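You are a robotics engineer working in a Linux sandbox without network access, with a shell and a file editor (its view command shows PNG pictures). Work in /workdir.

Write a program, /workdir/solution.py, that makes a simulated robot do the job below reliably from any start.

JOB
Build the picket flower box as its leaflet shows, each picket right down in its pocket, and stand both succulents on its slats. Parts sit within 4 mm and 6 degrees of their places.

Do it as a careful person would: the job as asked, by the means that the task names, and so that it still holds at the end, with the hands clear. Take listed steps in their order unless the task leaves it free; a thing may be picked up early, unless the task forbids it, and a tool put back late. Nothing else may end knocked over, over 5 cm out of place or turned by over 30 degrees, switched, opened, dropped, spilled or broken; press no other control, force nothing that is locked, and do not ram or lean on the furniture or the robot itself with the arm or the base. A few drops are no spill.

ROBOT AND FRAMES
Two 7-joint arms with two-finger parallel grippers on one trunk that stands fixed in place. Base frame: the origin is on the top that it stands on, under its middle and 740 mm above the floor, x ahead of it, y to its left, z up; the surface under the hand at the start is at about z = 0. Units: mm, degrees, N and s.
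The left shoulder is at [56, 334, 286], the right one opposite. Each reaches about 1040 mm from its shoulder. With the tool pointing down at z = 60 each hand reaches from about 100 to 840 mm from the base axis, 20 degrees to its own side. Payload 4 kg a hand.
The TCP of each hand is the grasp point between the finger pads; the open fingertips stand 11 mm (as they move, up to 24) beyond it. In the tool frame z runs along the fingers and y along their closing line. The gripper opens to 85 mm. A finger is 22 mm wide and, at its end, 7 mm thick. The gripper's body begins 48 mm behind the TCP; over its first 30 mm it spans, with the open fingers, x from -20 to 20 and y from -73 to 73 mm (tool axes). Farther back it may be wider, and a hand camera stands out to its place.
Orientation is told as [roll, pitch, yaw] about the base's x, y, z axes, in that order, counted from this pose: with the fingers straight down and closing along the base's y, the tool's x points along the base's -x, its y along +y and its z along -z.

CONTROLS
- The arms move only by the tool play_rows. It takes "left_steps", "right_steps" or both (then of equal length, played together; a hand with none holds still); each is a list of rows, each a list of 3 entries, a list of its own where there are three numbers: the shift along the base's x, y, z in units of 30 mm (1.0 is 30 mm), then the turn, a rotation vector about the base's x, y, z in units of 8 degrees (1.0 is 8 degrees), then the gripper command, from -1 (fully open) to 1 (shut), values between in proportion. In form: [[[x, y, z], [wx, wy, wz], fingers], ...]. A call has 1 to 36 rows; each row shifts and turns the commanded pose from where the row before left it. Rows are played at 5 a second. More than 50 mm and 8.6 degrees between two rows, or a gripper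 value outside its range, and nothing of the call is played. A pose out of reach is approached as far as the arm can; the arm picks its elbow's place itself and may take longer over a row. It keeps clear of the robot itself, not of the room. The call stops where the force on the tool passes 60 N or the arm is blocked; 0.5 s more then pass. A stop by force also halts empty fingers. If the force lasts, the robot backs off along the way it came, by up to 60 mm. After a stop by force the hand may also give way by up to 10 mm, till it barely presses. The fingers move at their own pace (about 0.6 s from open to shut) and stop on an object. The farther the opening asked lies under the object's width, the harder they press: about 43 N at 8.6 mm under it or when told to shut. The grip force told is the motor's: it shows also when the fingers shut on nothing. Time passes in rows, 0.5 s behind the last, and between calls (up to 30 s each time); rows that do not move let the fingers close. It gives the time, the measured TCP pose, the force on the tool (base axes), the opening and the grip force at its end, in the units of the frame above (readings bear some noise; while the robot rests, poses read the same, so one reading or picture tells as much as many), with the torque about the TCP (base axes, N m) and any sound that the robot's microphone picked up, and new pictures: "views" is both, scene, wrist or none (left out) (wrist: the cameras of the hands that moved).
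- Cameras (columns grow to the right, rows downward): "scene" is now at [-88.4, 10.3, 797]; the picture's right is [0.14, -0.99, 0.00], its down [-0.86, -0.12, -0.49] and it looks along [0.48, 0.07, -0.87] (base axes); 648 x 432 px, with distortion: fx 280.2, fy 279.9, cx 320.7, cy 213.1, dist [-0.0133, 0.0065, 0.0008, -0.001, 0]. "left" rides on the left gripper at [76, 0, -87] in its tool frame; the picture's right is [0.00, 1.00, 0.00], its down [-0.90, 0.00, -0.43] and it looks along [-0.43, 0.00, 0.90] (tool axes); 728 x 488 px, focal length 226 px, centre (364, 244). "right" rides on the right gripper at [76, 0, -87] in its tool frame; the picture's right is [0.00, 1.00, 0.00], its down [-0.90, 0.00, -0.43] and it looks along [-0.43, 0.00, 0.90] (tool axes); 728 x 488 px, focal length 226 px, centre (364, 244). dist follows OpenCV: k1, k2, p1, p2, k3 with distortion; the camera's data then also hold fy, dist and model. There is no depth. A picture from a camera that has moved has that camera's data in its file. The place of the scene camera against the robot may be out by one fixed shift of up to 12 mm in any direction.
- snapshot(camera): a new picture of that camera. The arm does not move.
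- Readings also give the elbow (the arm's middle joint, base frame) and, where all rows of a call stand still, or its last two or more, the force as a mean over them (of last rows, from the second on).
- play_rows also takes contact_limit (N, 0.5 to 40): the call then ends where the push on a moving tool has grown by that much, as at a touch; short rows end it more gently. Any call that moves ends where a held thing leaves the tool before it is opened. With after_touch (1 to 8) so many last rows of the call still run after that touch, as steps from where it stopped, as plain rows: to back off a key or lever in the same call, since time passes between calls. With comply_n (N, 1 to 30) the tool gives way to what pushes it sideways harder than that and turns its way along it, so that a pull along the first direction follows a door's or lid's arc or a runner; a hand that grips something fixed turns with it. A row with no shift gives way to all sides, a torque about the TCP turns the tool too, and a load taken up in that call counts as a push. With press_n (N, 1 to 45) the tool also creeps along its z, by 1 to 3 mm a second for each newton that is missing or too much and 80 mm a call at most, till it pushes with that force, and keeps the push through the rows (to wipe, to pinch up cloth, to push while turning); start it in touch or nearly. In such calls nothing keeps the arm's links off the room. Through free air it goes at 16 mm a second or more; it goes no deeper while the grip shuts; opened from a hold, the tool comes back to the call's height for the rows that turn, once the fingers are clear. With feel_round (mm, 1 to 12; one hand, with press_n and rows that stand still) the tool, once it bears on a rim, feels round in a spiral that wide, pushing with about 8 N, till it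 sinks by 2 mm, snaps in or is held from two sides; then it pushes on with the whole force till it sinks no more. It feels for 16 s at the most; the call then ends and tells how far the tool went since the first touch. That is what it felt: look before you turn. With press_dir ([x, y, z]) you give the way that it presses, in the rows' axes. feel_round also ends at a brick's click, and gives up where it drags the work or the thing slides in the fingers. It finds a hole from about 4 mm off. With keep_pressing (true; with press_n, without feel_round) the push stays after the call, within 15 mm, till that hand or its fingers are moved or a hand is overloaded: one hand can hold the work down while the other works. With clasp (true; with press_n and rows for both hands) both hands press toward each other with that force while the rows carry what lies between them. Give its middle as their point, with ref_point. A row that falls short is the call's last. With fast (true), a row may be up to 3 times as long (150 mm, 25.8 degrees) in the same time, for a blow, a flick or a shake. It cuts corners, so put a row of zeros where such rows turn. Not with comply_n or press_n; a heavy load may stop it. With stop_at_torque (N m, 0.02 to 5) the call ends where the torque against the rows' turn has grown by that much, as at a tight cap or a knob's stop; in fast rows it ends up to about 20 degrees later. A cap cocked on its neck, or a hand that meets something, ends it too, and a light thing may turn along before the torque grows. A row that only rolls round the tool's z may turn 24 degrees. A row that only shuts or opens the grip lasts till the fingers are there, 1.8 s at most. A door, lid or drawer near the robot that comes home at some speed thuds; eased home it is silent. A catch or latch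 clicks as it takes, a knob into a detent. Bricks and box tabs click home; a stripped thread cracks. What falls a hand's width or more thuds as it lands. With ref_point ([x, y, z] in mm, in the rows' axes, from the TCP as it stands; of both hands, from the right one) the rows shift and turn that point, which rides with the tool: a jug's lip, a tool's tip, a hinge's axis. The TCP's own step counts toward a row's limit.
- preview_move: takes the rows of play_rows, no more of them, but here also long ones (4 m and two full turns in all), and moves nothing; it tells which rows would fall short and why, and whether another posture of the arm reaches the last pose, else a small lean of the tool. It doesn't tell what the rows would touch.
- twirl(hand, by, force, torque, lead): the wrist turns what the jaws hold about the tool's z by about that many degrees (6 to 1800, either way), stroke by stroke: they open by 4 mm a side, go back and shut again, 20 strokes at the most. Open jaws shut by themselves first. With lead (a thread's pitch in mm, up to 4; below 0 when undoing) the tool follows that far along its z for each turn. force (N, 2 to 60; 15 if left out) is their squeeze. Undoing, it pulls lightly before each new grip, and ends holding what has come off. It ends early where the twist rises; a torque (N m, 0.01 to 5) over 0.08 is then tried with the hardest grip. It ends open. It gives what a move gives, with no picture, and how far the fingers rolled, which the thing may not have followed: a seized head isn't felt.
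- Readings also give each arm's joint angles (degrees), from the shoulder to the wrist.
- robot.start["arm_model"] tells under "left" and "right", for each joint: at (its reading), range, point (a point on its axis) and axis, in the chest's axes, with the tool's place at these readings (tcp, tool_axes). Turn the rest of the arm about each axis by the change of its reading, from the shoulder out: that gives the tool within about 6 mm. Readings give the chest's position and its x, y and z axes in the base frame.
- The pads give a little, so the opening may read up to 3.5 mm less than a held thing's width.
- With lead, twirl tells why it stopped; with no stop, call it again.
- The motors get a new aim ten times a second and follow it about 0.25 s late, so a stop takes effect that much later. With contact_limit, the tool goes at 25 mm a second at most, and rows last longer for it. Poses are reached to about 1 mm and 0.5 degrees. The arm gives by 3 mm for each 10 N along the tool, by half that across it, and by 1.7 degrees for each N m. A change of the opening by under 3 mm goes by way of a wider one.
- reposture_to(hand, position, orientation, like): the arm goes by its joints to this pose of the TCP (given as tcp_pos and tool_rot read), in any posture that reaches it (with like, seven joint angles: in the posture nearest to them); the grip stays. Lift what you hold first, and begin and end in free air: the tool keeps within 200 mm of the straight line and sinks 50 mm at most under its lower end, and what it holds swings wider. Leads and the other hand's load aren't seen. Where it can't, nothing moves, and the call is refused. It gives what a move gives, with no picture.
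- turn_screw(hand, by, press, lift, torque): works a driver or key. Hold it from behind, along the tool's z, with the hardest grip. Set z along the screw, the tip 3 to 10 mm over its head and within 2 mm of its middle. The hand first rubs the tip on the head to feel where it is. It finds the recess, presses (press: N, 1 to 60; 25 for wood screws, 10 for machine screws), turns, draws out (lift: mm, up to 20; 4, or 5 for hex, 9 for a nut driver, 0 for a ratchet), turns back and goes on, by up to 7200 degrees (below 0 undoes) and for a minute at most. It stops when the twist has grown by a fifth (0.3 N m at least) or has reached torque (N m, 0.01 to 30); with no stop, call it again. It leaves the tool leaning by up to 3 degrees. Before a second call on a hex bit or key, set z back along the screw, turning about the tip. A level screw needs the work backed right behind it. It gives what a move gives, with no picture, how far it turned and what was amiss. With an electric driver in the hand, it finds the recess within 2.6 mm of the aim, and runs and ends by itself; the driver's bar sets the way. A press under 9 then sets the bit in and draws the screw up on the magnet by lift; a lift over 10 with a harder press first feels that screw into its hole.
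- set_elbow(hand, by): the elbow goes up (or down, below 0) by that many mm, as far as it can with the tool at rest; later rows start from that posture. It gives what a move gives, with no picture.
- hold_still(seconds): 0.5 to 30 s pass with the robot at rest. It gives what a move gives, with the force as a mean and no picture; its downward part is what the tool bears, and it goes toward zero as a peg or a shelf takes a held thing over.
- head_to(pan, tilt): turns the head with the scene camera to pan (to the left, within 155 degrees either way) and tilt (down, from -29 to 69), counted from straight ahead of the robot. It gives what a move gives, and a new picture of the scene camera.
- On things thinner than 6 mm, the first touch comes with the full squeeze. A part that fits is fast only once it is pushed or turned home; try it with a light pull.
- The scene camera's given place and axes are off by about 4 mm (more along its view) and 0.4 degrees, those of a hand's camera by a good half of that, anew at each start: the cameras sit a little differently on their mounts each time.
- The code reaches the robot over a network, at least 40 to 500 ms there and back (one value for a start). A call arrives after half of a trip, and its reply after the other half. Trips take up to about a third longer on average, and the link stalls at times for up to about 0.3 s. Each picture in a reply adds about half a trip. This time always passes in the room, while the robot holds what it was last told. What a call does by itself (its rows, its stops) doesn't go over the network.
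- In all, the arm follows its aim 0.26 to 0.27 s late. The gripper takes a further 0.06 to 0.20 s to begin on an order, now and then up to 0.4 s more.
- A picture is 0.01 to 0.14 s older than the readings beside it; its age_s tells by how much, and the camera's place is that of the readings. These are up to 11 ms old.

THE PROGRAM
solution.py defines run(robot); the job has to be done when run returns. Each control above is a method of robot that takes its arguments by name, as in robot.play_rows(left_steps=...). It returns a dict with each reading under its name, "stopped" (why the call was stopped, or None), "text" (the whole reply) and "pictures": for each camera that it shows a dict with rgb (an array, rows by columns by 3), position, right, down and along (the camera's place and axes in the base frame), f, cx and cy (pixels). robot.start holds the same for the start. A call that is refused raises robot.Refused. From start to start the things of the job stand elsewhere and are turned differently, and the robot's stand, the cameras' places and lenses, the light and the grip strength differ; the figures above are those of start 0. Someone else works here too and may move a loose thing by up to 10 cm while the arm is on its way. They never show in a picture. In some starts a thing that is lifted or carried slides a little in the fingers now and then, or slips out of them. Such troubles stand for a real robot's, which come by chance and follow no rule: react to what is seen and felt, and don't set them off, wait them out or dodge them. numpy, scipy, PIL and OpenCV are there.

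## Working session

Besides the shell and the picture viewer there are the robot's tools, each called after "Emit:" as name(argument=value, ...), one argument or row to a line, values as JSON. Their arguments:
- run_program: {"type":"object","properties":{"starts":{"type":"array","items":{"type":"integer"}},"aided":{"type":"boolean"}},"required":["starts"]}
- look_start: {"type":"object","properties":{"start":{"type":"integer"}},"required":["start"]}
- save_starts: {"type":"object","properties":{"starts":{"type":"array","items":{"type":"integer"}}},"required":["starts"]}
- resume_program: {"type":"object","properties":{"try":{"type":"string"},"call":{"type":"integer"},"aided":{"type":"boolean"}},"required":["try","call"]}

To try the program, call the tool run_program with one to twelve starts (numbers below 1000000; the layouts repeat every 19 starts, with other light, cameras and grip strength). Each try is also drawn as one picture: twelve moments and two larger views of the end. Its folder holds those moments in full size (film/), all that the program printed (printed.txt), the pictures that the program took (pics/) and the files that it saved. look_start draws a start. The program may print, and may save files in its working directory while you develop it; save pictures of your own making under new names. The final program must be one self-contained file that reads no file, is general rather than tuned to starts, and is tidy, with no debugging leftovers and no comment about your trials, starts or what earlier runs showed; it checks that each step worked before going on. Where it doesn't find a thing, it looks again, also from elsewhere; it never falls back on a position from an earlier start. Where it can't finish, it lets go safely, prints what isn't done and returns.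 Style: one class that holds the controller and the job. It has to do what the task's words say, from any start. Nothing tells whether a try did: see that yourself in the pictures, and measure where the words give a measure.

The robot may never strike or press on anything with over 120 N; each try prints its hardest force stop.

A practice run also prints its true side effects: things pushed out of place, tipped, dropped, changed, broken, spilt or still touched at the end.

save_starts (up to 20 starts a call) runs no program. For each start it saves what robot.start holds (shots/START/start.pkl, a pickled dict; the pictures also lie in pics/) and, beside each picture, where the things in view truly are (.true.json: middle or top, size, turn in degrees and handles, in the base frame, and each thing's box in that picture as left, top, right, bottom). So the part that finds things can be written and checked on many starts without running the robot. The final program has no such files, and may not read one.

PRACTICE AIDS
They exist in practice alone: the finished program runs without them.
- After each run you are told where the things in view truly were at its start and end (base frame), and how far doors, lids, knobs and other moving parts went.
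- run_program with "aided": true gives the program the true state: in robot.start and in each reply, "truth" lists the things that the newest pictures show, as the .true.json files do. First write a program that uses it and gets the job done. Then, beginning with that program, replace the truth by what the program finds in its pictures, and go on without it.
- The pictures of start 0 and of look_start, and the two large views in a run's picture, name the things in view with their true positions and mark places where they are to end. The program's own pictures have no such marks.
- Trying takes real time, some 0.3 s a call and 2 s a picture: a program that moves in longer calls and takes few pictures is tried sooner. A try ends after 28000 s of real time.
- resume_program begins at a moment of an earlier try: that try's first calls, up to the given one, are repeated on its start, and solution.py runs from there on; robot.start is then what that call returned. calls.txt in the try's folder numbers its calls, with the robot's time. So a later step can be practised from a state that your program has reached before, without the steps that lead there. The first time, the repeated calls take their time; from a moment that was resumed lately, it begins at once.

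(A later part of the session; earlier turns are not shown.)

```bash
cd /workdir && sed -n 1,450p src/d_job.py
```

```text
# ---------------------------------------------------------------- the controller and the job

# Likely errors of a pose (x, y, z, then the turns about them), by the way in which the part rests.
LEVEL, ROUND = (4, 4, 0, 0, 0, 4), (4, 4, 0, 0, 0, 0)
SLOTTED, TUMBLED = (1.5, 1.5, 0, 1.5, 1.5, 0.7), (4, 4, 4, 4, 4, 4)
# Where a part is tried, one after the other, when it meets a rim: along it, across it, and turned.
TRIALS = ((0, 0, 0), (0, 0, 0), (0, 0, 0), (1.2, 0, 0), (-1.2, 0, 0), (0, 1.2, 0), (0, -1.2, 0), (0, 0, 0.9),
          (2.4, 0, 0), (-2.4, 0, 0), (0, 0, -0.9), (1.2, 1.2, 0), (-1.2, -1.2, 0), (1.2, -1.2, 0), (-1.2, 1.2, 0))
NAMES = {"green": "green picket", "pine": "pine picket", "white": "white picket", "slat": "slat", "pot": "succulent"}


class FlowerBox:
    """Drives the robot and does the job. Poses are kept in the coordinates of the box's frame.

    A step that fails raises RuntimeError; the job then lets go, looks again and tries anew.
    """

    def __init__(self, robot):
        self.robot = robot
        self.state = robot.start
        self.site = {}  # the frame's pose in the base frame, as each camera and its arm measure it
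        self.mount = {camera: np.eye(4) for camera in (*SIDE, "scene")}
        self.wood = {}  # the frame's colour in each camera
        self.opening = dict.fromkeys(SIDE, FULL_OPENING)
        self.fixed = BENCH + MODELS["frame"]["bodies"] + SURROUNDINGS
        self.seats = leaflet_seats()
        self.parts = []
        self.hand = None  # the hand that is out of its parking place
        self.held = None  # the part in that hand
        self.in_hand = np.eye(4)
        self.way_back = []  # the last way that a hand took, backwards
        self.setbacks = []  # hands with tool poses at which taking or putting a part has failed

    # ------------------------------------------------------------ what is where

    def tool(self, hand):
        pose = shift(*self.state[hand + "_tcp_pos"])
        pose[:3, :3] = Rotation.from_euler("xyz", self.state[hand + "_tool_rot"], degrees=True).as_matrix()
        return inv(self.site[hand]) @ pose @ DOWN

    def gap(self, hand):
        return self.state[hand + "_finger_gap"]

    def room(self, hand, tool):
        return joint_room(hand, self.site[hand] @ tool)

    def arm(self, hand):
        """Solids of an arm as it stands: its four links, then the gripper."""
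        site, tool = self.site[hand], self.tool(hand)
        ends = moved(inv(site), arm_line(hand, site @ tool, self.state[hand + "_elbow"]))
        return [tube(a, b) for a, b in zip(ends, ends[1:])] + posed(gripper(round(self.gap(hand))), tool)

    def solids(self, but=None):
        """Everything on the table, except for the given part and the one in the hand."""
        return self.fixed + [body for part in self.parts if part is not but and part is not self.held
                             and not part["lost"] for body in solids_of(part["kind"], part["pose"])]

    def obstacles(self, hand, but=None):
        """What a hand must keep off, and the same in stacked form for its arm; the other hand is parked."""
        other = OTHER[hand]
        site, parked = self.site[other], self.parking(other)
        ends = moved(inv(site), arm_line(other, site @ parked, posture(other, site @ parked)[1]))
        foot = moved(inv(self.site[hand]), [SHOULDER[hand] * (1, 1, 0), SHOULDER[hand]])
        bodies = self.solids(but) + [tube(a, b) for a, b in zip(ends, ends[1:])] + posed(gripper(85), parked)
        return bodies + [tube(*foot)], stacked(bodies)

    def clearance(self, hand, tool, opening, obstacles, limit=8.0):
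        """Least distance of a gripper from the obstacles; negative too where its arm comes near them."""
        site = self.site[hand]
        ends = moved(inv(site), arm_line(hand, site @ tool, posture(hand, site @ tool)[1]))
        line = np.vstack([along(a, b, 35.0) for a, b in zip(ends[1:], ends[2:])] + [ends[2:]])
        shape = gripper_stack(round(opening))
        play = np.where(np.linalg.norm(line - tool[:3, 3], axis=1) < WRIST_TO_TCP + 1, 6, 20)
        if (distances(line, obstacles[1]) < LINK_RADIUS + play).any() \
                or crowds_column(moved(site @ tool, shape["points"])):
            return -1.0
        return gap_between(shape, tool, obstacles[0], limit)

    def parking(self, hand):
        pose = self.site[hand] @ shift(y=440 * SIDE[hand])
        return inv(self.site[hand]) @ shift(340, pose[1, 3], 340) @ spin("z", 180) @ DOWN

    # ------------------------------------------------------------ moving

    def follow(self, hand, poses, **options):
        """Moves a hand through poses and lets it settle. Tells whether it ended at a touch."""
        finger = 1 - 2 * self.opening[hand] / FULL_OPENING
        path = [self.site[hand] @ pose for pose in (self.tool(hand), *poses)]
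        rows = [[((b[:3, 3] - a[:3, 3]) / 30).tolist(), (turn_between(a, b) / 8).tolist(), finger]
                for a, b in zip(path, path[1:] + path[-1:] * 2)]
        rows.append(rows[-1])
        for first in range(0, len(rows), 36):
            self.state = self.robot.play_rows(**{hand + "_steps": rows[first:first + 36]}, **options)
            stopped = self.state["stopped"]
            if self.held and self.gap(hand) < self.held["width"] - 6:
                self.held.update(pose=self.tool(hand) @ self.in_hand, lost=True)
                self.held = None
                raise RuntimeError("the part slipped out of the fingers")
            if stopped and "contact_limit" in options:
                return True
            if stopped:
                raise RuntimeError("the arm was stopped: " + str(stopped))
        if np.linalg.norm((self.site[hand] @ self.tool(hand) - path[-1])[:3, 3]) > 12:
            raise RuntimeError("the arm fell short of its aim")
        return False

    def glide(self, hand, target, step=20.0, **options):
        return self.follow(hand, paced(straight(self.tool(hand), target), step), **options)

    def lift(self, hand, height, step=20.0, **options):
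        return self.glide(hand, shift(z=height) @ self.tool(hand), step, **options)

    def aim(self, hand, target, point=(0, 0, 0), tolerance=0.35):
        """Goes to a pose and corrects until a point of the tool frame stands true."""
        for _ in range(5):
            tool = self.tool(hand)
            error = moved(target, point) - moved(tool, point)
            askew = np.abs(turn_between(tool, target)).max() > 0.55
            if not askew and np.abs(error[:2]).max() < tolerance and abs(error[2]) < max(tolerance, 1):
                return
            gain = 0.6 if np.linalg.norm(error) < 1.5 else 1.0
            self.glide(hand, target if askew else shift(*gain * error) @ tool, 10.0)

    def set_fingers(self, hand, opening):
        self.opening[hand] = opening
        self.follow(hand, [self.tool(hand)])

    def route(self, hand, start, target, opening, obstacles, load=None):
        """The lowest free way between two poses: straight up, across by an even turn of the joints, straight down.

        load is the kind of a held part with its pose in the hand. Gives the way up and the rest, or None.
        """
        site, shape = self.site[hand], gripper_stack(round(opening))["points"]
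        if load:
            shape = np.vstack([shape, moved(load[1], MODELS[load[0]]["stack"]["points"])])

        def is_free(tool, margin):
            return self.clearance(hand, tool, opening, obstacles, margin + 1) > margin and not (
                load and gap_between(MODELS[load[0]]["stack"], tool @ load[1], obstacles[0], margin + 5) < margin + 4)

        for margin in (14.0, 6.0):
            high = [start, target]
            for height in range(100, 341, 20):
                raised = [shift(z=max(0.0, height - moved(pose, shape)[:, 2].min())) @ pose for pose in (start, target)]
                high = [new if self.room(hand, new) > margin / 2 - 11 else old for new, old in zip(raised, high)]
                first, last = (posture(hand, site @ pose)[0] for pose in high)
                across = paced(lambda share: inv(site) @ tool_at(hand, first + share * (last - first)), 30.0)
                if all(is_free(tool, margin) for tool in high + across):
                    return paced(straight(start, high[0]), 25.0), across + paced(straight(high[1], target), 25.0)
        return None

    def travel(self, hand, target, opening=None):
        """Takes a hand to a pose, after the other one has made way."""
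        if self.hand not in (None, hand):
            self.park()
        self.hand = hand
        way = self.route(hand, self.tool(hand), target, self.gap(hand) if opening is None else opening,
                         self.obstacles(hand), self.held and (self.held["kind"], self.in_hand))
        if not way and self.way_back and not self.held:
            self.retreat(hand)
            return self.travel(hand, target, opening)
        if not way:
            raise RuntimeError("no free way for the " + hand + " hand")
        self.way_back = way[1][::-1]
        if opening is not None:
            self.opening[hand] = min(self.opening[hand], opening)
        self.follow(hand, way[0])
        if abs(self.state[hand + "_joint angles"][2]) > 50 and self.tool(hand)[2, 3] > 250 and not self.held:
            self.reposture(hand, self.tool(hand))
        if opening is not None:
            self.opening[hand] = opening
        self.follow(hand, way[1])

    def retreat(self, hand):
        """Takes an empty hand back along the way it came."""
        way, self.way_back = self.way_back, []
        nearest = np.argmin([np.abs((pose - self.tool(hand))[:3] * (100, 100, 100, 1)).sum() for pose in way])
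        self.follow(hand, paced(straight(self.tool(hand), way[nearest]), 20.0) + way[nearest:])

    def park(self):
        if self.hand:
            self.travel(self.hand, self.parking(self.hand), FULL_OPENING)
            if abs(self.state[self.hand + "_joint angles"][2]) > 30:
                self.reposture(self.hand, self.parking(self.hand))
            self.hand, self.way_back = None, []

    def reposture(self, hand, target):
        """Goes to a pose in free air by the joints, so that the elbow ends up high."""
        pose = self.site[hand] @ target
        angles = Rotation.from_matrix((pose @ DOWN)[:3, :3]).as_euler("xyz", degrees=True)
        self.state = self.robot.reposture_to(hand=hand, position=pose[:3, 3].tolist(), orientation=angles.tolist(),
                                             like=posture(hand, pose)[0].tolist())

    # ------------------------------------------------------------ seeing

    def look(self, camera):
        screens = [body for hand in SIDE if hand in self.site for body in self.arm(hand)[:None if hand != camera else 1]]
        if camera in SIDE:
            screens += posed(gripper(round(self.gap(camera)))[:-3], self.tool(camera))
        view = make_view(self.robot.snapshot(camera=camera)["pictures"][camera], screens)
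        view["pose"] = inv(self.site[camera]) @ view["given"] @ self.mount[camera]
        view["wood"] = self.wood.get(camera)
        return view

    def look_down(self, point, height=290.0, hand=None, yaws=range(0, 360, 30)):
        """A picture from a hand's camera held right over a point, in a list that is empty if none gets there."""
        options = []
        for candidate, yaw in itertools.product([hand] if hand else SIDE, yaws):
            tool = shift(point[0], point[1], height) @ spin("z", yaw) @ DOWN @ shift(x=-60)
            room = self.room(candidate, tool)
            if room > 0:
                span = np.linalg.norm(moved(self.site[candidate], tool[:3, 3]) - SHOULDER[candidate])
                options.append((span / 10 - min(room, 25) - 15 * (candidate == self.hand), candidate, tool))
        for _, candidate, tool in sorted(options, key=lambda option: option[0]):
            if self.route(candidate, self.parking(candidate), tool, FULL_OPENING, self.obstacles(candidate)) \
                    and self.clearance(candidate, tool, FULL_OPENING, self.obstacles(candidate), 20.0) >= 20:
                self.travel(candidate, tool, FULL_OPENING)
                return [self.look(candidate)]
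        return []

    def find_bench(self):
        """Finds the board and the frame with the head's camera, and the leaflet behind them."""
        seeds = grid_poses([np.eye(4)], np.arange(150, 500, 10), np.arange(-320, 321, 10), np.arange(-32, 33, 4))
        for pan, tilt in ((0, 60), (20, 55), (-20, 55), (0, 45)):
            self.state = self.robot.head_to(pan=pan, tilt=tilt)
            view = make_view(self.robot.snapshot(camera="scene")["pictures"]["scene"])
            for pose in locate(MODELS["board"], seeds, [view], (5, 5, 0, 0, 0, 2))[:4]:
                pose, support, seen = fit(MODELS["frame"], pose, [view], [], (8, 8, 8, 0, 0, 2), reaches=(3, 2, 1.5, 1.5))
                wood = np.median(skin_colours(view, MODELS["frame"], pose, []), axis=0)
                board = np.median(skin_colours(view, MODELS["board"], pose, []), axis=0)
                if support > 0.7 and seen > 0.5 and (wood - board) @ (1, -1, 0) > 0.08:
                    self.site = {"scene": pose, **dict.fromkeys(SIDE, shift(z=-pose[2, 3]) @ pose)}
                    self.wood["scene"] = wood
                    return
        raise RuntimeError("the frame was not found")

    def find_leaflet(self):
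        """Adds the leaflet, which stands behind the board, and the head's post to what must not be touched."""
        seeds = grid_poses([np.eye(4)], np.arange(310, 350, 5), np.arange(-300, 301, 5), np.arange(-6, 7, 2))
        pose = locate(MODELS["leaflet"], seeds, [self.look("scene")], (2, 3, 0, 0, 0, 1))[0]
        post = posed([turned([(50, 0), (50, 900)], spacing=30.0)], inv(self.site["scene"]))
        self.fixed = self.fixed + solids_of("leaflet", shift(BOARD_X[1] + 108, pose[1, 3])) + post

    def calibrate(self, hand):
        """Measures the frame and the mount of a hand's camera, from views a quarter turn apart."""
        frame, views = MODELS["frame"], []
        seeds = grid_poses([np.eye(4)], np.arange(-36, 37, 3), np.arange(-36, 37, 3), np.arange(-4, 5, 2))
        for height, yaw in ((230, 0), (190, 90), (190, 180), (210, 135), (190, 45)):
            self.travel(hand, shift(z=height) @ spin("z", yaw * SIDE[hand]) @ DOWN @ shift(x=-15), FULL_OPENING)
            views.append(self.look(hand))
            if len(views) < 3:
                continue
            fits = []
            for pose in locate(frame, seeds, views, (1.5, 1.5, 0, 0, 0, 1)):
                copies = [dict(view) for view in views]
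                fits.append((*fit(frame, pose, copies, [], (5, 5, 0, 0, 0, 2), reaches=(5, 4, 3, 2, 1.5, 1.5),
                                  camera_spread=(2, 2, 4, 0.3, 0.3, 0.3)), copies))
            pose, support, _, fitted = max(fits, key=lambda result: result[1])
            if support > 0.97 - 0.04 * len(views):
                self.mount[hand] = inv(fitted[0]["given"]) @ self.site[hand] @ fitted[0]["pose"]
                self.site[hand] = self.site[hand] @ pose
                self.wood[hand] = np.median(np.vstack([skin_colours(view, frame, pose, []) for view in fitted]), axis=0)
                return [{**view, "pose": inv(pose) @ view["pose"], "wood": self.wood[hand]} for view in fitted]
        raise RuntimeError("the " + hand + " camera did not find the frame")

    def track_frame(self, view):
        """Corrects where the frame is taken to be; it has a little play on the board."""
        parts = [body for part in self.parts for body in solids_of(part["kind"], part["pose"])]
        pose, support, seen = fit(MODELS["frame"], np.eye(4), [view], parts, (0.5, 0.5, 0, 0, 0, 0.2), reaches=(2.5, 1.5, 1.5))
        if support > 0.7 and seen > 0.15:
            pose = straight(np.eye(4), pose)(0.6)
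            self.site = {camera: site @ pose for camera, site in self.site.items()}
            view["pose"] = inv(pose) @ view["pose"]

    def track_load(self, hand, view):
        """Corrects the pose of the held part in the fingers, where it may have slid. A height just felt counts for more."""
        kind, tool = self.held["kind"], self.tool(hand)
        pose = tool @ self.in_hand
        if self.held["width"] == PICKET_THICKNESS:
            if self.in_hand[2, 2] < -0.75:
                seen = picket_ends(kind, pose, view, tool, 0.12 if self.held["felt"] else 0.02)
                pose = seen if np.linalg.norm((seen - pose)[:3, 3]) > 3 else straight(pose, seen)(0.5)
            pose = fit(MODELS[kind], pose, [view], [], (0, 0.3, 0, 0, 0, 0), tool, (2, 1.5))[0]
        else:
            thing = MODELS["slat core" if kind == "slat" else kind]
            if kind == "slat":
                thing = {**thing, "edges": thing["edges"][on_outline(thing["edges"], moved(inv(self.in_hand), CAMERA))]}
            fits = []
            for slide, x in itertools.product((0, 4, 8, 12), (0, -5, 5)):
                seen, support, _ = fit(thing, shift(z=-slide) @ tool @ shift(x) @ self.in_hand, [view], [],
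                                       (1.5, 0.3, 1.5, 0, 2, 0.2), tool)
                step = (seen - pose)[:3, 3]
                cost = 0.025 * np.linalg.norm(step[:2]) + (0.05 if self.held["felt"] else 0.01) * abs(step[2])
                if support > 0.5:
                    fits.append((support - cost + (0.6 * rim_contrast(view, seen) if kind == "pot" else 0), seen))
            pose = max(fits, key=lambda result: result[0], default=(0, pose))[1]
        self.in_hand = inv(tool) @ pose
        self.held.update(pose=pose, felt=False)

    def spot(self, kind, views, families, but=None):
        """The likeliest new part of a kind in the views, or None; families holds seed poses with their spread."""
        thing, others, hits = MODELS[kind], self.solids(but), []
        whole, maps = stacked(others), evidence(thing, views, others)
        for seeds, spread in families:
            wide = len(seeds) > 1 and spread != SLOTTED
            if len(seeds) > 1:
                seeds = seeds[tinted(middle_of(kind, seeds), maps, 41 if kind == "pot" else 5)]
                seeds = seeds[distances(middle_of(kind, seeds), whole) > 3]
            for seed in search(thing, seeds, maps, np.multiply(spread, 1.2)) if wide and len(seeds) else seeds:
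                pose, support, tint = match(kind, seed, spread, views, others)
                if support < 0.55 or tint < 0.3 or overlaps(kind, pose, whole):
                    continue
                mark = support + merit_of(thing, pose[None], maps, 400)[0]
                if mark > (0.6 if not wide else 1.05 if kind in PICKET_LENGTH else 0.8):
                    if spread == TUMBLED:
                        mark -= 0.15 if gap_between(thing["stack"], pose, others) < 4 else 0.5
                    hits.append((mark + 0.1 * (spread == SLOTTED), seed, pose, spread))
        if not hits:
            return None
        _, seed, pose, spread = max(hits, key=lambda hit: hit[0])
        return {"kind": kind, "pose": pose, "seed": seed, "spread": spread, "lost": False, "seat": None}

    def resting_places(self, kind, centre, radius, but=None):
        """Seed poses of a part that stands in a slot or pocket, or rests on something level, near a point."""
        xs, ys = (np.arange(max(c - radius, low + 20), min(c + radius, high - 20), 8.0)
                  for c, (low, high) in zip(centre, (TABLE_X, TABLE_Y)))
        families, ground = [], relief(self.solids(but))
        for attitude in resting(kind):
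            upright_pot = kind == "pot" and lean(attitude) < 1
            seeds = grid_poses([attitude], xs, ys, [0] if upright_pot else range(0, 180 if kind == "slat" else 360, 12))
            heights = ground(middle_of(kind, seeds))
            seeds[:, 2, 3] += heights
            families.append((seeds[heights < 85], ROUND if upright_pot else LEVEL))
        if kind != "pot":
            slots = [place for place in self.seats if place["depth"] and (place["kind"] == "slat") == (kind == "slat")]
            families.append((np.array([slot["pose"] for slot in slots + rack_seats(kind) * (kind != "slat")]), SLOTTED))
        return families

    def tumbled_places(self, kind, centre, but):
        """Seed poses of a part that lies anyhow on other things, near a point."""
        count, points = 200000, MODELS[kind]["edges"][:50, :3]
        seeds = np.tile(np.eye(4), (count, 1, 1))
        seeds[:, :3, :3] = Rotation.random(count, random_state=2).as_matrix()
        seeds[:, :2, 3] = centre[:2] + np.random.default_rng(2).normal(0, 75, (count, 2)) \
            - middle_of(kind, seeds)[:, :2]
        ground = relief(self.solids(but))
        for batch in np.array_split(seeds, 20):
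            spots = points @ batch[:, :3, :3].transpose(0, 2, 1) + batch[:, None, :3, 3]
            batch[:, 2, 3] = np.quantile(ground(spots) - spots[..., 2], 0.94, axis=1)
        return [(seeds[middle_of(kind, seeds)[:, 2] < 190], TUMBLED)]

    def survey(self):
        """Calibrates both hands and takes stock of all the parts."""
        views = []
        for hand in ("right", "left"):
            views += self.calibrate(hand)[1:2]
            views += self.look_down((40, 320 * SIDE[hand]), hand=hand, yaws=[-90 * SIDE[hand]])
        self.park()
        views.append(self.look("scene"))
        for kind in sorted((place["kind"] for place in self.seats), key=KINDS.index):
            families = [(np.array([slot["pose"] for slot in rack_seats(kind)]), SLOTTED)] if kind in PICKET_LENGTH \
                else self.resting_places(kind, (0, 0), 700)
            self.parts += filter(None, [self.spot(kind, views, families)])

    def hunt(self, part):
        """Looks for a lost part from four sides, first where it was last, then all over the table."""
        kind = part["kind"]
        regions = [(0, 0), (0, -380), (0, 380), (-200, -180), (-200, 180)]
        for centre in np.array([middle_of(kind, part["pose"])[:2], *regions]):
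            views = []
            for offset in ((-70, 90), (70, 90), (70, -90), (-70, -90), (0, 0)):
                views += self.look_down(centre + offset) if len(views) < 4 else []
            found = len(views) > 1 and self.spot(
                kind, views, self.resting_places(kind, centre, 240, part) + self.tumbled_places(kind, centre, part), part)
            if found:
                part.update(found)
                return
        self.parts.remove(part)
        raise RuntimeError("a " + NAMES[kind] + " was not found")

    def confirm(self, part, views):
        """Measures a part anew. Tells whether it is still about where it was; else it counts as lost."""
        kind, before, spread = part["kind"], part["pose"], part["spread"]
        start = part["seed"] if spread == SLOTTED else before
        families = [(start[None], spread)]
        if spread in (LEVEL, ROUND):
            families += self.resting_places(kind, middle_of(kind, before)[:2], 130, part)
        found = self.spot(kind, views, families, part)
        if not found or not self.is_at(found, before, 6.0, 8.0):
            pose, support, tint = match(kind, start, spread, views, self.solids(part))
            if support > (0.72 if kind == "pot" else 0.82) and tint > 0.25:
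                found = {"pose": pose, "lost": False}
        part.update(found or {"lost": True})
        part["lost"] = part["lost"] or not self.is_at(part, before, 6.0, 8.0)
        return not part["lost"]

    @staticmethod
    def is_at(part, pose, distance, angle):
        kind = part["kind"]
        askew = np.degrees(np.arccos(np.clip(part["pose"][:3, 2] @ pose[:3, 2], -1, 1))) if kind == "pot" else \
            min(np.linalg.norm(turn_between(part["pose"], pose @ twin)) for twin in SYMMETRIES[kind])
        return np.linalg.norm(middle_of(kind, part["pose"]) - middle_of(kind, pose)) < distance and askew < angle

    # ------------------------------------------------------------ planning

    @staticmethod
    def way_out(tool):
        """The direction nearest to straight up in which the fingers slide off what lies between them."""
        way = UP - tool[:3, 1] * tool[2, 1]
        return way / np.linalg.norm(way)

    def stances(self, hand, kind, pose, grip):
        """Tool poses within the arm's reach that hold a part at a pose by a grip, the easiest first."""
        out = []
        for twin in SYMMETRIES[kind]:
            tool = pose @ twin @ grip["pose"]
            if tool[2, 2] > -0.1 or abs(tool[2, 1]) > 0.6:
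                continue
            room = self.room(hand, tool)
            if room > 0 and min(self.room(hand, shift(z=z) @ tool) for z in (70, 150)) > -2:
                span = np.linalg.norm(moved(self.site[hand], tool[:3, 3]) - SHOULDER[hand])
                failures = sum(which == hand and np.abs((failed - tool)[:3] * (40, 40, 40, 1)).max() < 14
                               for which, failed in self.setbacks)
                out.append((0.8 * lean(tool) + 100 * abs(tool[2, 1]) + 1.5 * max(0, 15 - room) + 0.04 * span
                            + 30 * failures ** 2, tool))
        return sorted(out, key=lambda stance: stance[0])

    def free_stance(self, hand, stances, width, obstacles):
        """The best of the stances that open fingers can enter and leave: its cost, tool pose and opening."""
        best = None
        for cost, tool in stances:
            if best and cost > best[0]:
                break
            for play, penalty in ((18, 0), (9, 12)):
                least = 6.0
                for out, opening in ((0, width), *((out, width + play) for out in (0, 12, 25, 40, 60, 85, 110, 140))):
                    at = shift(*out * self.way_out(tool)) @ tool
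                    least = min(least, self.clearance(hand, at, opening, obstacles, 6.0))
                    if least < 1.0:
                        break
                total = cost + penalty + 5 * (6 - least)
                if least >= 1.0 and (not best or total < best[0]):
                    best = (total, tool, width + play)
        return best

    def show_pose(self, part, place, target):
        """Where a carried part is measured before it goes down: over bare board, and above what stands near."""
        height = place["depth"] + 24
        if place["aside"].any():
```

```bash
cd /workdir && sed -n 450,870p src/d_job.py
```

```text
        if place["aside"].any():
            near = [body["high"][2] for body in self.solids(part) if body["high"][2] < 250
                    and (np.abs((body["low"] + body["high"])[:2] / 2 - target[:2, 3]) < 75).all()]
            height = max([height, *(top + 22 - target[2, 3] for top in near)])
        return shift(*place["aside"] + height * UP) @ target

    def transfer(self, part, start, place, memo):
        """The best way for one hand to take a part from a pose to a seat, or None."""
        kind, options, best = part["kind"], [], None

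        def recall(work, hand, index, pose):
            key = (work, hand, index, pose.tobytes())
            if key not in memo:
                grip = GRIPS[kind][index]
                if hand not in memo:
                    memo[hand] = self.obstacles(hand, part)
                memo[key] = self.stances(hand, kind, pose, grip) if work == "reach" else \
                    self.free_stance(hand, recall("reach", hand, index, pose), grip["width"], memo[hand])
            return memo[key]

        for hand, (index, grip) in itertools.product(SIDE, enumerate(GRIPS[kind])):
            take = recall("reach", hand, index, start)
            leave = take and recall("reach", hand, index, place["pose"])
            if leave:
                extra = grip["cost"] + 4 * (hand != self.hand)
                options.append((extra + take[0][0] + leave[0][0], extra, hand, index))
        for least, extra, hand, index in sorted(options):
            if best and least > best["cost"]:
                break
            take = recall("free", hand, index, start)
            leave = take and recall("free", hand, index, place["pose"])
            if not leave or (best and extra + take[0] + leave[0] >= best["cost"]):
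                continue
            grip, width = inv(start) @ take[1], GRIPS[kind][index]["width"]
            target = leave[1] @ inv(grip)
            show = self.show_pose(part, place, target) @ grip
            over = self.over({**part, "pose": start}, *take[1:])
            if self.room(hand, show) > -2 and self.route(hand, self.parking(hand), over, take[2], memo[hand]) \
                    and self.route(hand, take[1], show, width, memo[hand], (kind, inv(grip))):
                best = {"cost": extra + take[0] + leave[0], "part": part, "hand": hand, "grip": grip, "width": width,
                        "opening": take[2], "release": leave[2], "place": place, "target": target}
        return best

    def free_spots(self, part, attitude, yaws, count):
        """Seats for a part on the board or the table, well clear of all else and spread out, the nearest to it first."""
        kind, standing = part["kind"], [body for body in self.solids(part) if body["high"][2] > BOARD_TOP]
        poses = grid_poses([attitude], np.arange(-170, 171, 48), np.arange(-560, 561, 40), yaws)
        poses = poses[np.argsort(np.linalg.norm(middle_of(kind, poses)[:, :2] - middle_of(kind, part["pose"])[:2]
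                                                - (120, 0), axis=1), kind="stable")]
        spots, stack = [], MODELS[kind]["stack"]
        for pose in poses:
            points = moved(pose, stack["points"][::10])
            if on_board(points, -10).all():
                pose = shift(z=BOARD_TOP) @ pose
            elif on_board(points, 25).any():
                continue
            apart = all(np.linalg.norm((pose - spot["pose"])[:3, 3]) > (60 if kind == "pot" else 130)
                        or np.abs(pose - spot["pose"])[:3, :3].max() > 0.1 for spot in spots)
            if apart and gap_between(stack, pose, standing, 36.0) > 35:
                spots.append(seat(kind, pose))
            if len(spots) == count:
                break
        return spots

    def stages(self, part):
        """Lists of seats where a part can be put down the right way up, the safest first."""
        kind = part["kind"]
        if kind == "pot":
            return [self.free_spots(part, resting(kind)[0], [0], 10)]
        others = stacked(self.solids(part))
        slots = [slot for slot in rack_seats(kind) if kind != "slat" and not overlaps(kind, slot["pose"], others)]
        return [slots, self.free_spots(part, resting(kind)[0], range(0, 180, 45), 32)]

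    def detour(self, part, place):
        """The first of several moves that take a part to its seat by way of other places, or None."""
        memo, stages = {}, self.stages(part)

        def first_move(start, spots, goes_on):
            moves = filter(None, (self.transfer(part, start, spot, memo) for spot in spots))
            return next((move for move in sorted(moves, key=lambda move: move["cost"])
                         if goes_on(move["place"]["pose"])), None)

        def via_stage(start):
            moves = (first_move(start, spots, lambda pose: self.transfer(part, pose, place, memo)) for spots in stages)
            return next(filter(None, moves), None)

        moves = (first_move(part["pose"], self.free_spots(part, attitude, range(0, 360, 45), 40), via_stage)
                 for attitude in resting(part["kind"])[1:])
        return via_stage(part["pose"]) or next(filter(None, moves), None)

    # ------------------------------------------------------------ handling

    def over(self, part, tool, opening):
        """The pose on the way out from a grip at which the fingers have just left the part."""
        way = self.way_out(tool)
        top = moved(part["pose"], MODELS[part["kind"]]["stack"]["points"])[:, 2].max()
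        tips = moved(tool, gripper_stack(round(opening))["points"])[:, 2].min()
        return shift(*way * min(130.0, (top + 18 - tips) / way[2])) @ tool

    def pick(self, move):
        """Takes a part after a last look at it. Tells whether it did; the part may have been moved."""
        part, hand, opening = move["part"], move["hand"], move["opening"]
        planned = part["pose"] @ move["grip"]
        self.travel(hand, self.over(part, planned, opening), opening)
        if not self.confirm(part, [self.look(hand)]):
            return False
        tool = min((part["pose"] @ twin @ move["grip"] for twin in SYMMETRIES[part["kind"]]),
                   key=lambda tool: np.linalg.norm(turn_between(tool, planned)))
        if self.clearance(hand, tool, opening, self.obstacles(hand, part)) < 0.3:
            return False
        self.aim(hand, self.over(part, tool, opening), tolerance=1.5)
        if self.glide(hand, tool, 4.0, contact_limit=6):
            part["lost"] = True
            raise RuntimeError("the fingers met something on the way down")
        self.aim(hand, tool, tolerance=0.6)
        self.set_fingers(hand, 0.0)
        if not -4.5 < self.gap(hand) - move["width"] < 2.5:
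            part["lost"] = True
            self.set_fingers(hand, opening)
            raise RuntimeError("the fingers did not close on the part")
        error = inv(tool) @ self.tool(hand)
        self.in_hand = inv(shift(error[0, 3], 0, error[2, 3]) @ spin("y", turn_between(np.eye(4), error)[1])) \
            @ inv(tool) @ part["pose"]
        part.update(width=move["width"], seat=None, felt=False)
        self.held = part
        in_frame = (np.abs(part["pose"][:2, 3]) < (85, 114)).all()
        if self.lift(hand, 48 if part["spread"] == SLOTTED else 15, 5.0, contact_limit=5 if in_frame else 20):
            self.release(hand, opening)
            raise RuntimeError("the part is stuck")
        return True

    def sink(self, hand, target, height, step, limit):
        """Lowers the held part to a height over its target, or to a touch; gives the height it came to."""
        def above():
            return (self.tool(hand) @ self.in_hand - target)[2, 3]
        self.lift(hand, height - above(), step, contact_limit=limit)
        return above()

    def measure(self, hand, show, with_frame=True):
        """Carries the held part to a pose and looks how it sits in the fingers."""
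        self.travel(hand, show @ inv(self.in_hand))
        view = self.look(hand)
        self.track_load(hand, view)
        if with_frame:
            self.track_frame(view)

    def can_hold(self, hand, pose):
        """Whether the hand can bring the held part to a pose."""
        tool = pose @ inv(self.in_hand)
        return self.room(hand, tool) > -4 and self.clearance(hand, tool, self.gap(hand), self.obstacles(hand)) >= 0

    def note_touch(self, hand, surplus):
        """Takes in that the held part touched down while it was thought to be that much higher."""
        tool = self.tool(hand)
        self.in_hand = inv(tool) @ shift(z=-surplus) @ tool @ self.in_hand
        self.held["felt"] = True

    def put(self, hand, place, target):
        """Brings the held part down into a seat, by sight and by touch. Tells whether it is to be let go there."""
        as_taken = self.in_hand
        step = self.set_down if not place["depth"] else self.lay_in if place["kind"] == "slat" else self.slot_in
        for attempt, (x, y, yaw) in enumerate(TRIALS if place["depth"] else TRIALS[:3]):
            show = self.show_pose(self.held, place, target)
            self.measure(hand, self.plain_ground(hand, show) if step == self.lay_in else show,
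                         attempt or step != self.slot_in)
            if step == self.slot_in and attempt % 5 == 2:
                self.in_hand = as_taken @ shift(0, *(inv(as_taken) @ self.in_hand)[1:3, 3])
            if not self.can_hold(hand, target):
                return False
            if step(hand, place, target @ shift(x, y) @ spin("z", yaw), attempt):
                return True
        return False

    def set_down(self, hand, place, target, attempt):
        """Lowers the held part on to a level surface; a touch at the wrong height shows that it sits otherwise."""
        self.aim(hand, shift(z=12) @ target @ inv(self.in_hand), self.in_hand[:3, 3], 0.7)
        height = self.sink(hand, target, -12, 1.2, 4)
        self.note_touch(hand, height)
        return abs(height) < 3 + 2.5 * attempt

    def slot_in(self, hand, place, target, attempt):
        """Lowers the held picket into a slot or pocket, keeping off the pocket's high inner wall at first."""
        depth, point = place["depth"], self.in_hand[:3, 3]
        away = np.sign(place["aside"]) * (depth == POCKET_RIM - POCKET_FLOOR)
        tool = shift(*-away * (0.7 if attempt else 0.2)) @ target @ inv(self.in_hand)
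        for start, end, offset, tolerance, step in (((self.tool(hand) - tool)[2, 3], depth + 13, 1.5, 1.0, 5.0),
                                                    (depth + 13, depth + 5, 1.7, 0.7, 3.0),
                                                    (depth + 4, depth - 14, 0.0, 0.35, 1.2)):
            self.aim(hand, shift(*offset * away + start * UP) @ tool, point, tolerance)
            height = self.sink(hand, target, end, step, 5)
            if self.state["stopped"] and height > depth - 12:
                if height < depth + 7 or attempt % 2:
                    self.note_touch(hand, height - depth)
                return False
        self.sink(hand, target, 6, 5.0, 12)
        height = self.sink(hand, target, -14, 1.2, 4)
        for _ in range(3):
            if height > 6:
                height = self.sink(hand, target, -14, 1.2, 12)
        return height < 12 or self.lift(hand, depth + 10 - height, 3.0, contact_limit=4)

    def plain_ground(self, hand, show):
        """The pose nearest to the given one at which the camera sees an end of the held slat against a plain ground."""
        eye = moved(inv(self.in_hand), CAMERA)
        end = np.sign(self.in_hand[0, 0]) * SLAT_LENGTH / 2
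        sight = moved(self.in_hand, (end, 0, SLAT_THICKNESS)) - CAMERA
        marks = [(x + (end if sight[0] < 0.35 * sight[2] else -end), y, 7) for x in (-12, 0, 12) for y in (-6, 6)]
        for offset in (0, 15, -15, 30, -30, 45, -45, 60, -60):
            pose = show @ shift(offset)
            rays = moved(pose, marks) - moved(pose, eye)
            if np.ptp(rays[:, 2] * first_hit(moved(pose, eye), rays, self.solids())) < 1 and self.can_hold(hand, pose) \
                    and gap_between(MODELS["slat"]["stack"], pose, self.solids()) > 15:
                return pose
        return show

    def lay_in(self, hand, place, target, attempt):
        """Lays the held slat into its notches; a press on the rims beside them first levels it and tells its height."""
        rims = shift(6 * np.sign(target[0, 3]), 0, place["depth"]) @ target
        self.aim(hand, shift(z=14) @ rims @ inv(self.in_hand), tolerance=1.5)
        surprise = abs(self.sink(hand, rims, -13, 1.5, 10))
        if surprise > 11:
            return False
        tool = self.tool(hand)
        pose, pads = tool @ self.in_hand, shift(*moved(inv(self.in_hand), (0, 0, 12)))
        pose = pose @ pads @ spin("y", np.degrees(np.arcsin(pose[2, 0]))) @ inv(pads)
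        self.in_hand = inv(tool) @ shift(z=rims[2, 3] - pose[2, 3]) @ pose
        self.lift(hand, 4, 5.0)
        if surprise > 3.5 and attempt % 2 == 0:
            return False
        self.aim(hand, shift(z=place["depth"] + 3) @ target @ inv(self.in_hand), self.in_hand[:3, 3])
        height = self.sink(hand, target, -5, 1.2, 6)
        if 2 <= height < 6 and self.slide_home(hand, target[:3, 0]):
            height = self.sink(hand, target, -5, 1.2, 6)
        return abs(height) < 2

    def slide_home(self, hand, way):
        """Slides a slat that has only one end in its notch until that end meets the wall. Tells whether it did."""
        way = way * (1 if np.cross(self.state[hand + "_torque"], UP) @ way > 0 else -1)
        self.lift(hand, 1.0)
        return any(self.glide(hand, shift(*reach * way) @ self.tool(hand), 0.6, contact_limit=3) for reach in (7, -15))

    def release(self, hand, opening):
        """Lets go of the held part and draws the fingers off it."""
        part, self.held = self.held, None
        part["pose"] = self.tool(hand) @ self.in_hand
        self.set_fingers(hand, opening)
        self.glide(hand, self.over(part, self.tool(hand), opening), 10.0)

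    def carry_out(self, move):
        """Picks, puts down, lets go and checks by sight where the part has come to rest."""
        part, hand, place = move["part"], move["hand"], move["place"]
        self.setbacks.append((hand, part["pose"] @ move["grip"]))
        if not self.pick(move):
            return
        self.setbacks[-1] = (hand, move["target"] @ move["grip"])
        if not self.put(hand, place, move["target"]):
            raise RuntimeError("the part did not go into its place")
        self.setbacks.pop()
        self.release(hand, move["release"])
        part.update(pose=move["target"], seed=move["target"], spread=SLOTTED if place["depth"] else
                    ROUND if part["kind"] == "pot" and lean(move["target"]) < 1 else LEVEL)
        if any(place is final for final in self.seats):
            part["seat"] = place
            self.inspect([part], hand)
        else:
            self.confirm(part, [self.look(hand)])

    def inspect(self, parts, hand):
        """Looks into the box. A part stays counted as placed only if a view shows it in its seat."""
        for point, yaws in (((0, 0), (180, 0)), ((0, 50), (90, 60, 120)), ((0, -50), (270, 240, 300))):
            views = self.look_down(point, 270.0, hand, yaws) if parts else []
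            if views:
                self.track_frame(views[0])
                parts = [part for part in parts if not self.is_seated(part, views)]
        for part in parts:
            part.update(seat=None, lost=True)

    def is_seated(self, part, views):
        """Whether the views fit a part in its seat, and better than one that stands a little beside or above it."""
        kind, pose, others = part["kind"], part["seat"]["pose"], self.solids(part)
        if kind == "pot":
            spread, rivals = ROUND, [spin("z", angle)[:3, 0] * 4 for angle in range(0, 360, 90)]
        else:
            spread, rivals = (1.5, 1.5, 1.5, 1.5, 1.5, 1), [6 * UP, 12 * UP] * (kind != "slat")
        fits = [match(kind, shift(*offset) @ pose, spread, views, others) for offset in [0 * UP, *rivals]]
        marks = [support + 0.1 * self.is_at({"kind": kind, "pose": seen}, pose, 3.0, 4.0) for seen, support, _ in fits]
        seen, support, tint = fits[np.argmax(marks)]
        return support > (0.77 if kind == "slat" else 0.62) and tint > 0.25 \
            and self.is_at({"kind": kind, "pose": seen}, pose, 3.0, 2.0 if kind == "slat" else 4.0)

    def drag(self, part):
        """Slides a part that the fingers can't get round into the open, by a fingertip on its top."""
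        kind, pose = part["kind"], part["pose"]
        stack, others = MODELS[kind]["stack"], [body for body in self.solids(part) if body["high"][2] > pose[2, 3] + 2]
        middle = middle_of(kind, pose)
        top = 300 * (1 - first_hit(middle + 300 * UP, [-300 * UP], solids_of(kind, pose))[0]) + middle[2]
        others += [self.arm(hand)[0] for hand in SIDE]
        now = gap_between(stack, pose, others, 40.0)
        ways = [length * spin("z", angle)[:3, 0] for length in (25, 45) for angle in range(0, 360, 30)]
        ways = [way for way in ways if min(gap_between(stack, shift(*share * way) @ pose, others, 40.0)
                                           for share in (0.3, 0.6, 1)) >= min(now, 5.0) - 1]
        for way in sorted(ways, key=lambda way: 0.1 * np.linalg.norm(way) - gap_between(stack, shift(*way) @ pose, others, 30.0)):
            options = []
            for hand, yaw, tilt in itertools.product(SIDE, range(0, 360, 30), (0, -15, 15, -30, 30)):
                tool = shift(middle[0], middle[1], top) @ spin("z", yaw) @ DOWN @ spin("y", tilt) @ shift(z=-fingertip(0))
                if min(self.room(hand, shift(*share * way + z * UP) @ tool) for share in (0, 1) for z in (0, 120)) > 0:
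                    options.append((abs(tilt) + 0.02 * np.linalg.norm(moved(self.site[hand], middle) - SHOULDER[hand]), hand, tool))
            obstacles = {hand: self.obstacles(hand, part) for hand in SIDE}
            for _, hand, tool in sorted(options, key=lambda option: option[0]):
                if all(self.clearance(hand, shift(*share * way + z * UP) @ tool, 0, obstacles[hand]) > 3
                       for share in (0, 1) for z in (0, 30, 60, 100, 140)):
                    self.travel(hand, shift(z=30) @ tool, 0.0)
                    part["lost"] = True
                    if self.lift(hand, -38, 2.0, contact_limit=4):
                        self.follow(hand, [self.tool(hand)] * 8 + paced(straight(self.tool(hand), shift(*way) @ self.tool(hand)), 3.0),
                                    press_n=8, press_dir=[0, 0, -1])
                    self.lift(hand, 60)
                    return
        raise RuntimeError("the " + NAMES[kind] + " can't be reached")

    def recover(self):
        """After a failed step: puts down what the hand holds, opens it and raises it."""
        hand, part = self.hand, self.held
        if part:
            self.lift(hand, 50, 5.0, contact_limit=15)
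            kind, obstacles = part["kind"], self.obstacles(hand)
            for places in self.stages(part) + [self.free_spots(part, attitude, range(0, 360, 45), 24)
                                               for attitude in resting(kind)[1:]]:
                for place, twin in itertools.product(places, SYMMETRIES[kind]):
                    tool = shift(z=8) @ place["pose"] @ twin @ inv(self.in_hand)
                    if self.room(hand, tool) > 5 and tool[2, 2] < -0.3 \
                            and self.free_stance(hand, [(0, tool)], part["width"], obstacles):
                        if self.put(hand, place, place["pose"] @ twin) or not place["depth"]:
                            return self.let_go()
                        break
            self.let_go()
        elif hand and self.tool(hand)[2, 3] < 220:
            self.set_fingers(hand, max(self.opening[hand], min(FULL_OPENING, self.gap(hand) + 10)))
            self.lift(hand, 40, 5.0, contact_limit=15)

    def let_go(self):
        """Lowers the held part, if there is one, on to what lies under it; it has to be looked for again."""
        if self.held:
            self.held["lost"] = True
            self.lift(self.hand, -self.tool(self.hand)[2, 3], 2.5, contact_limit=4)
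            self.release(self.hand, self.gap(self.hand) + 10)

    # ------------------------------------------------------------ the job

    def is_filled(self, place):
        return any(part["seat"] is place for part in self.parts)

    def advance(self, place):
        """Makes one move towards filling a seat."""
        kind = place["kind"]
        for part in [part for part in self.parts if part["lost"]]:
            self.hunt(part)
            for other in self.seats:
                if other["kind"] == part["kind"] and self.is_at(part, other["pose"], 3.0, 2.0):
                    part["seat"] = other
        if self.is_filled(place):
            return
        loose = [part for part in self.parts if part["kind"] == kind and not part["seat"]]
        if not loose:
            self.parts.append({"kind": kind, "pose": shift(y=300 if kind == "slat" else -300), "lost": True, "seat": None})
            return
        inside = [part for part in loose if (np.abs(middle_of(kind, part["pose"])[:2]) < (110, 140)).all()]
        tumbled = [part for part in loose if part["spread"] == TUMBLED]
        for group in [inside] if inside else [tumbled, loose]:
            moves = [self.transfer(part, part["pose"], place, {}) for part in group]
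            move = min(filter(None, moves), default=None, key=lambda move: move["cost"]
                       + 0.05 * np.linalg.norm((move["part"]["pose"] - place["pose"])[:3, 3]))
            move = move or next(filter(None, (self.detour(part, place) for part in group)), None)
            if move:
                return self.carry_out(move)
        self.drag((inside or tumbled or loose)[0])

    def fill(self, place):
        for _ in range(16):
            if self.is_filled(place):
                return
            try:
                if self.held:
                    self.recover()
                self.advance(place)
            except (RuntimeError, self.robot.Refused):
                with contextlib.suppress(RuntimeError, self.robot.Refused):
                    self.recover()
        if not self.is_filled(place):
            raise RuntimeError("a " + NAMES[place["kind"]] + " could not be put in its place")

    def prepare(self):
        """Finds the bench and brings both arms to their parking places, elbows up."""
        self.find_bench()
        for hand in SIDE:
            base = self.site[hand] @ self.tool(hand)
            self.glide(hand, shift(min(0, 440 - base[0, 3]), 0, max(0, 370 - base[2, 3])) @ self.tool(hand))
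            self.reposture(hand, self.parking(hand))
        self.find_leaflet()

    def run(self):
        try:
            self.prepare()
            self.survey()
            for place in self.seats:
                self.fill(place)
            self.inspect(self.parts, self.hand)
            for place in self.seats:
                self.fill(place)
        except (RuntimeError, self.robot.Refused) as trouble:
            print("Stopped early:", trouble)
        for step in (self.let_go, self.park):
            with contextlib.suppress(RuntimeError, self.robot.Refused):
                step()
        for place in self.seats:
            if not self.is_filled(place):
                print("Not done: the %s at x %.0f, y %.0f of the frame" % (NAMES[place["kind"]], *place["pose"][:2, 3]))


def run(robot):
    FlowerBox(robot).run()
```

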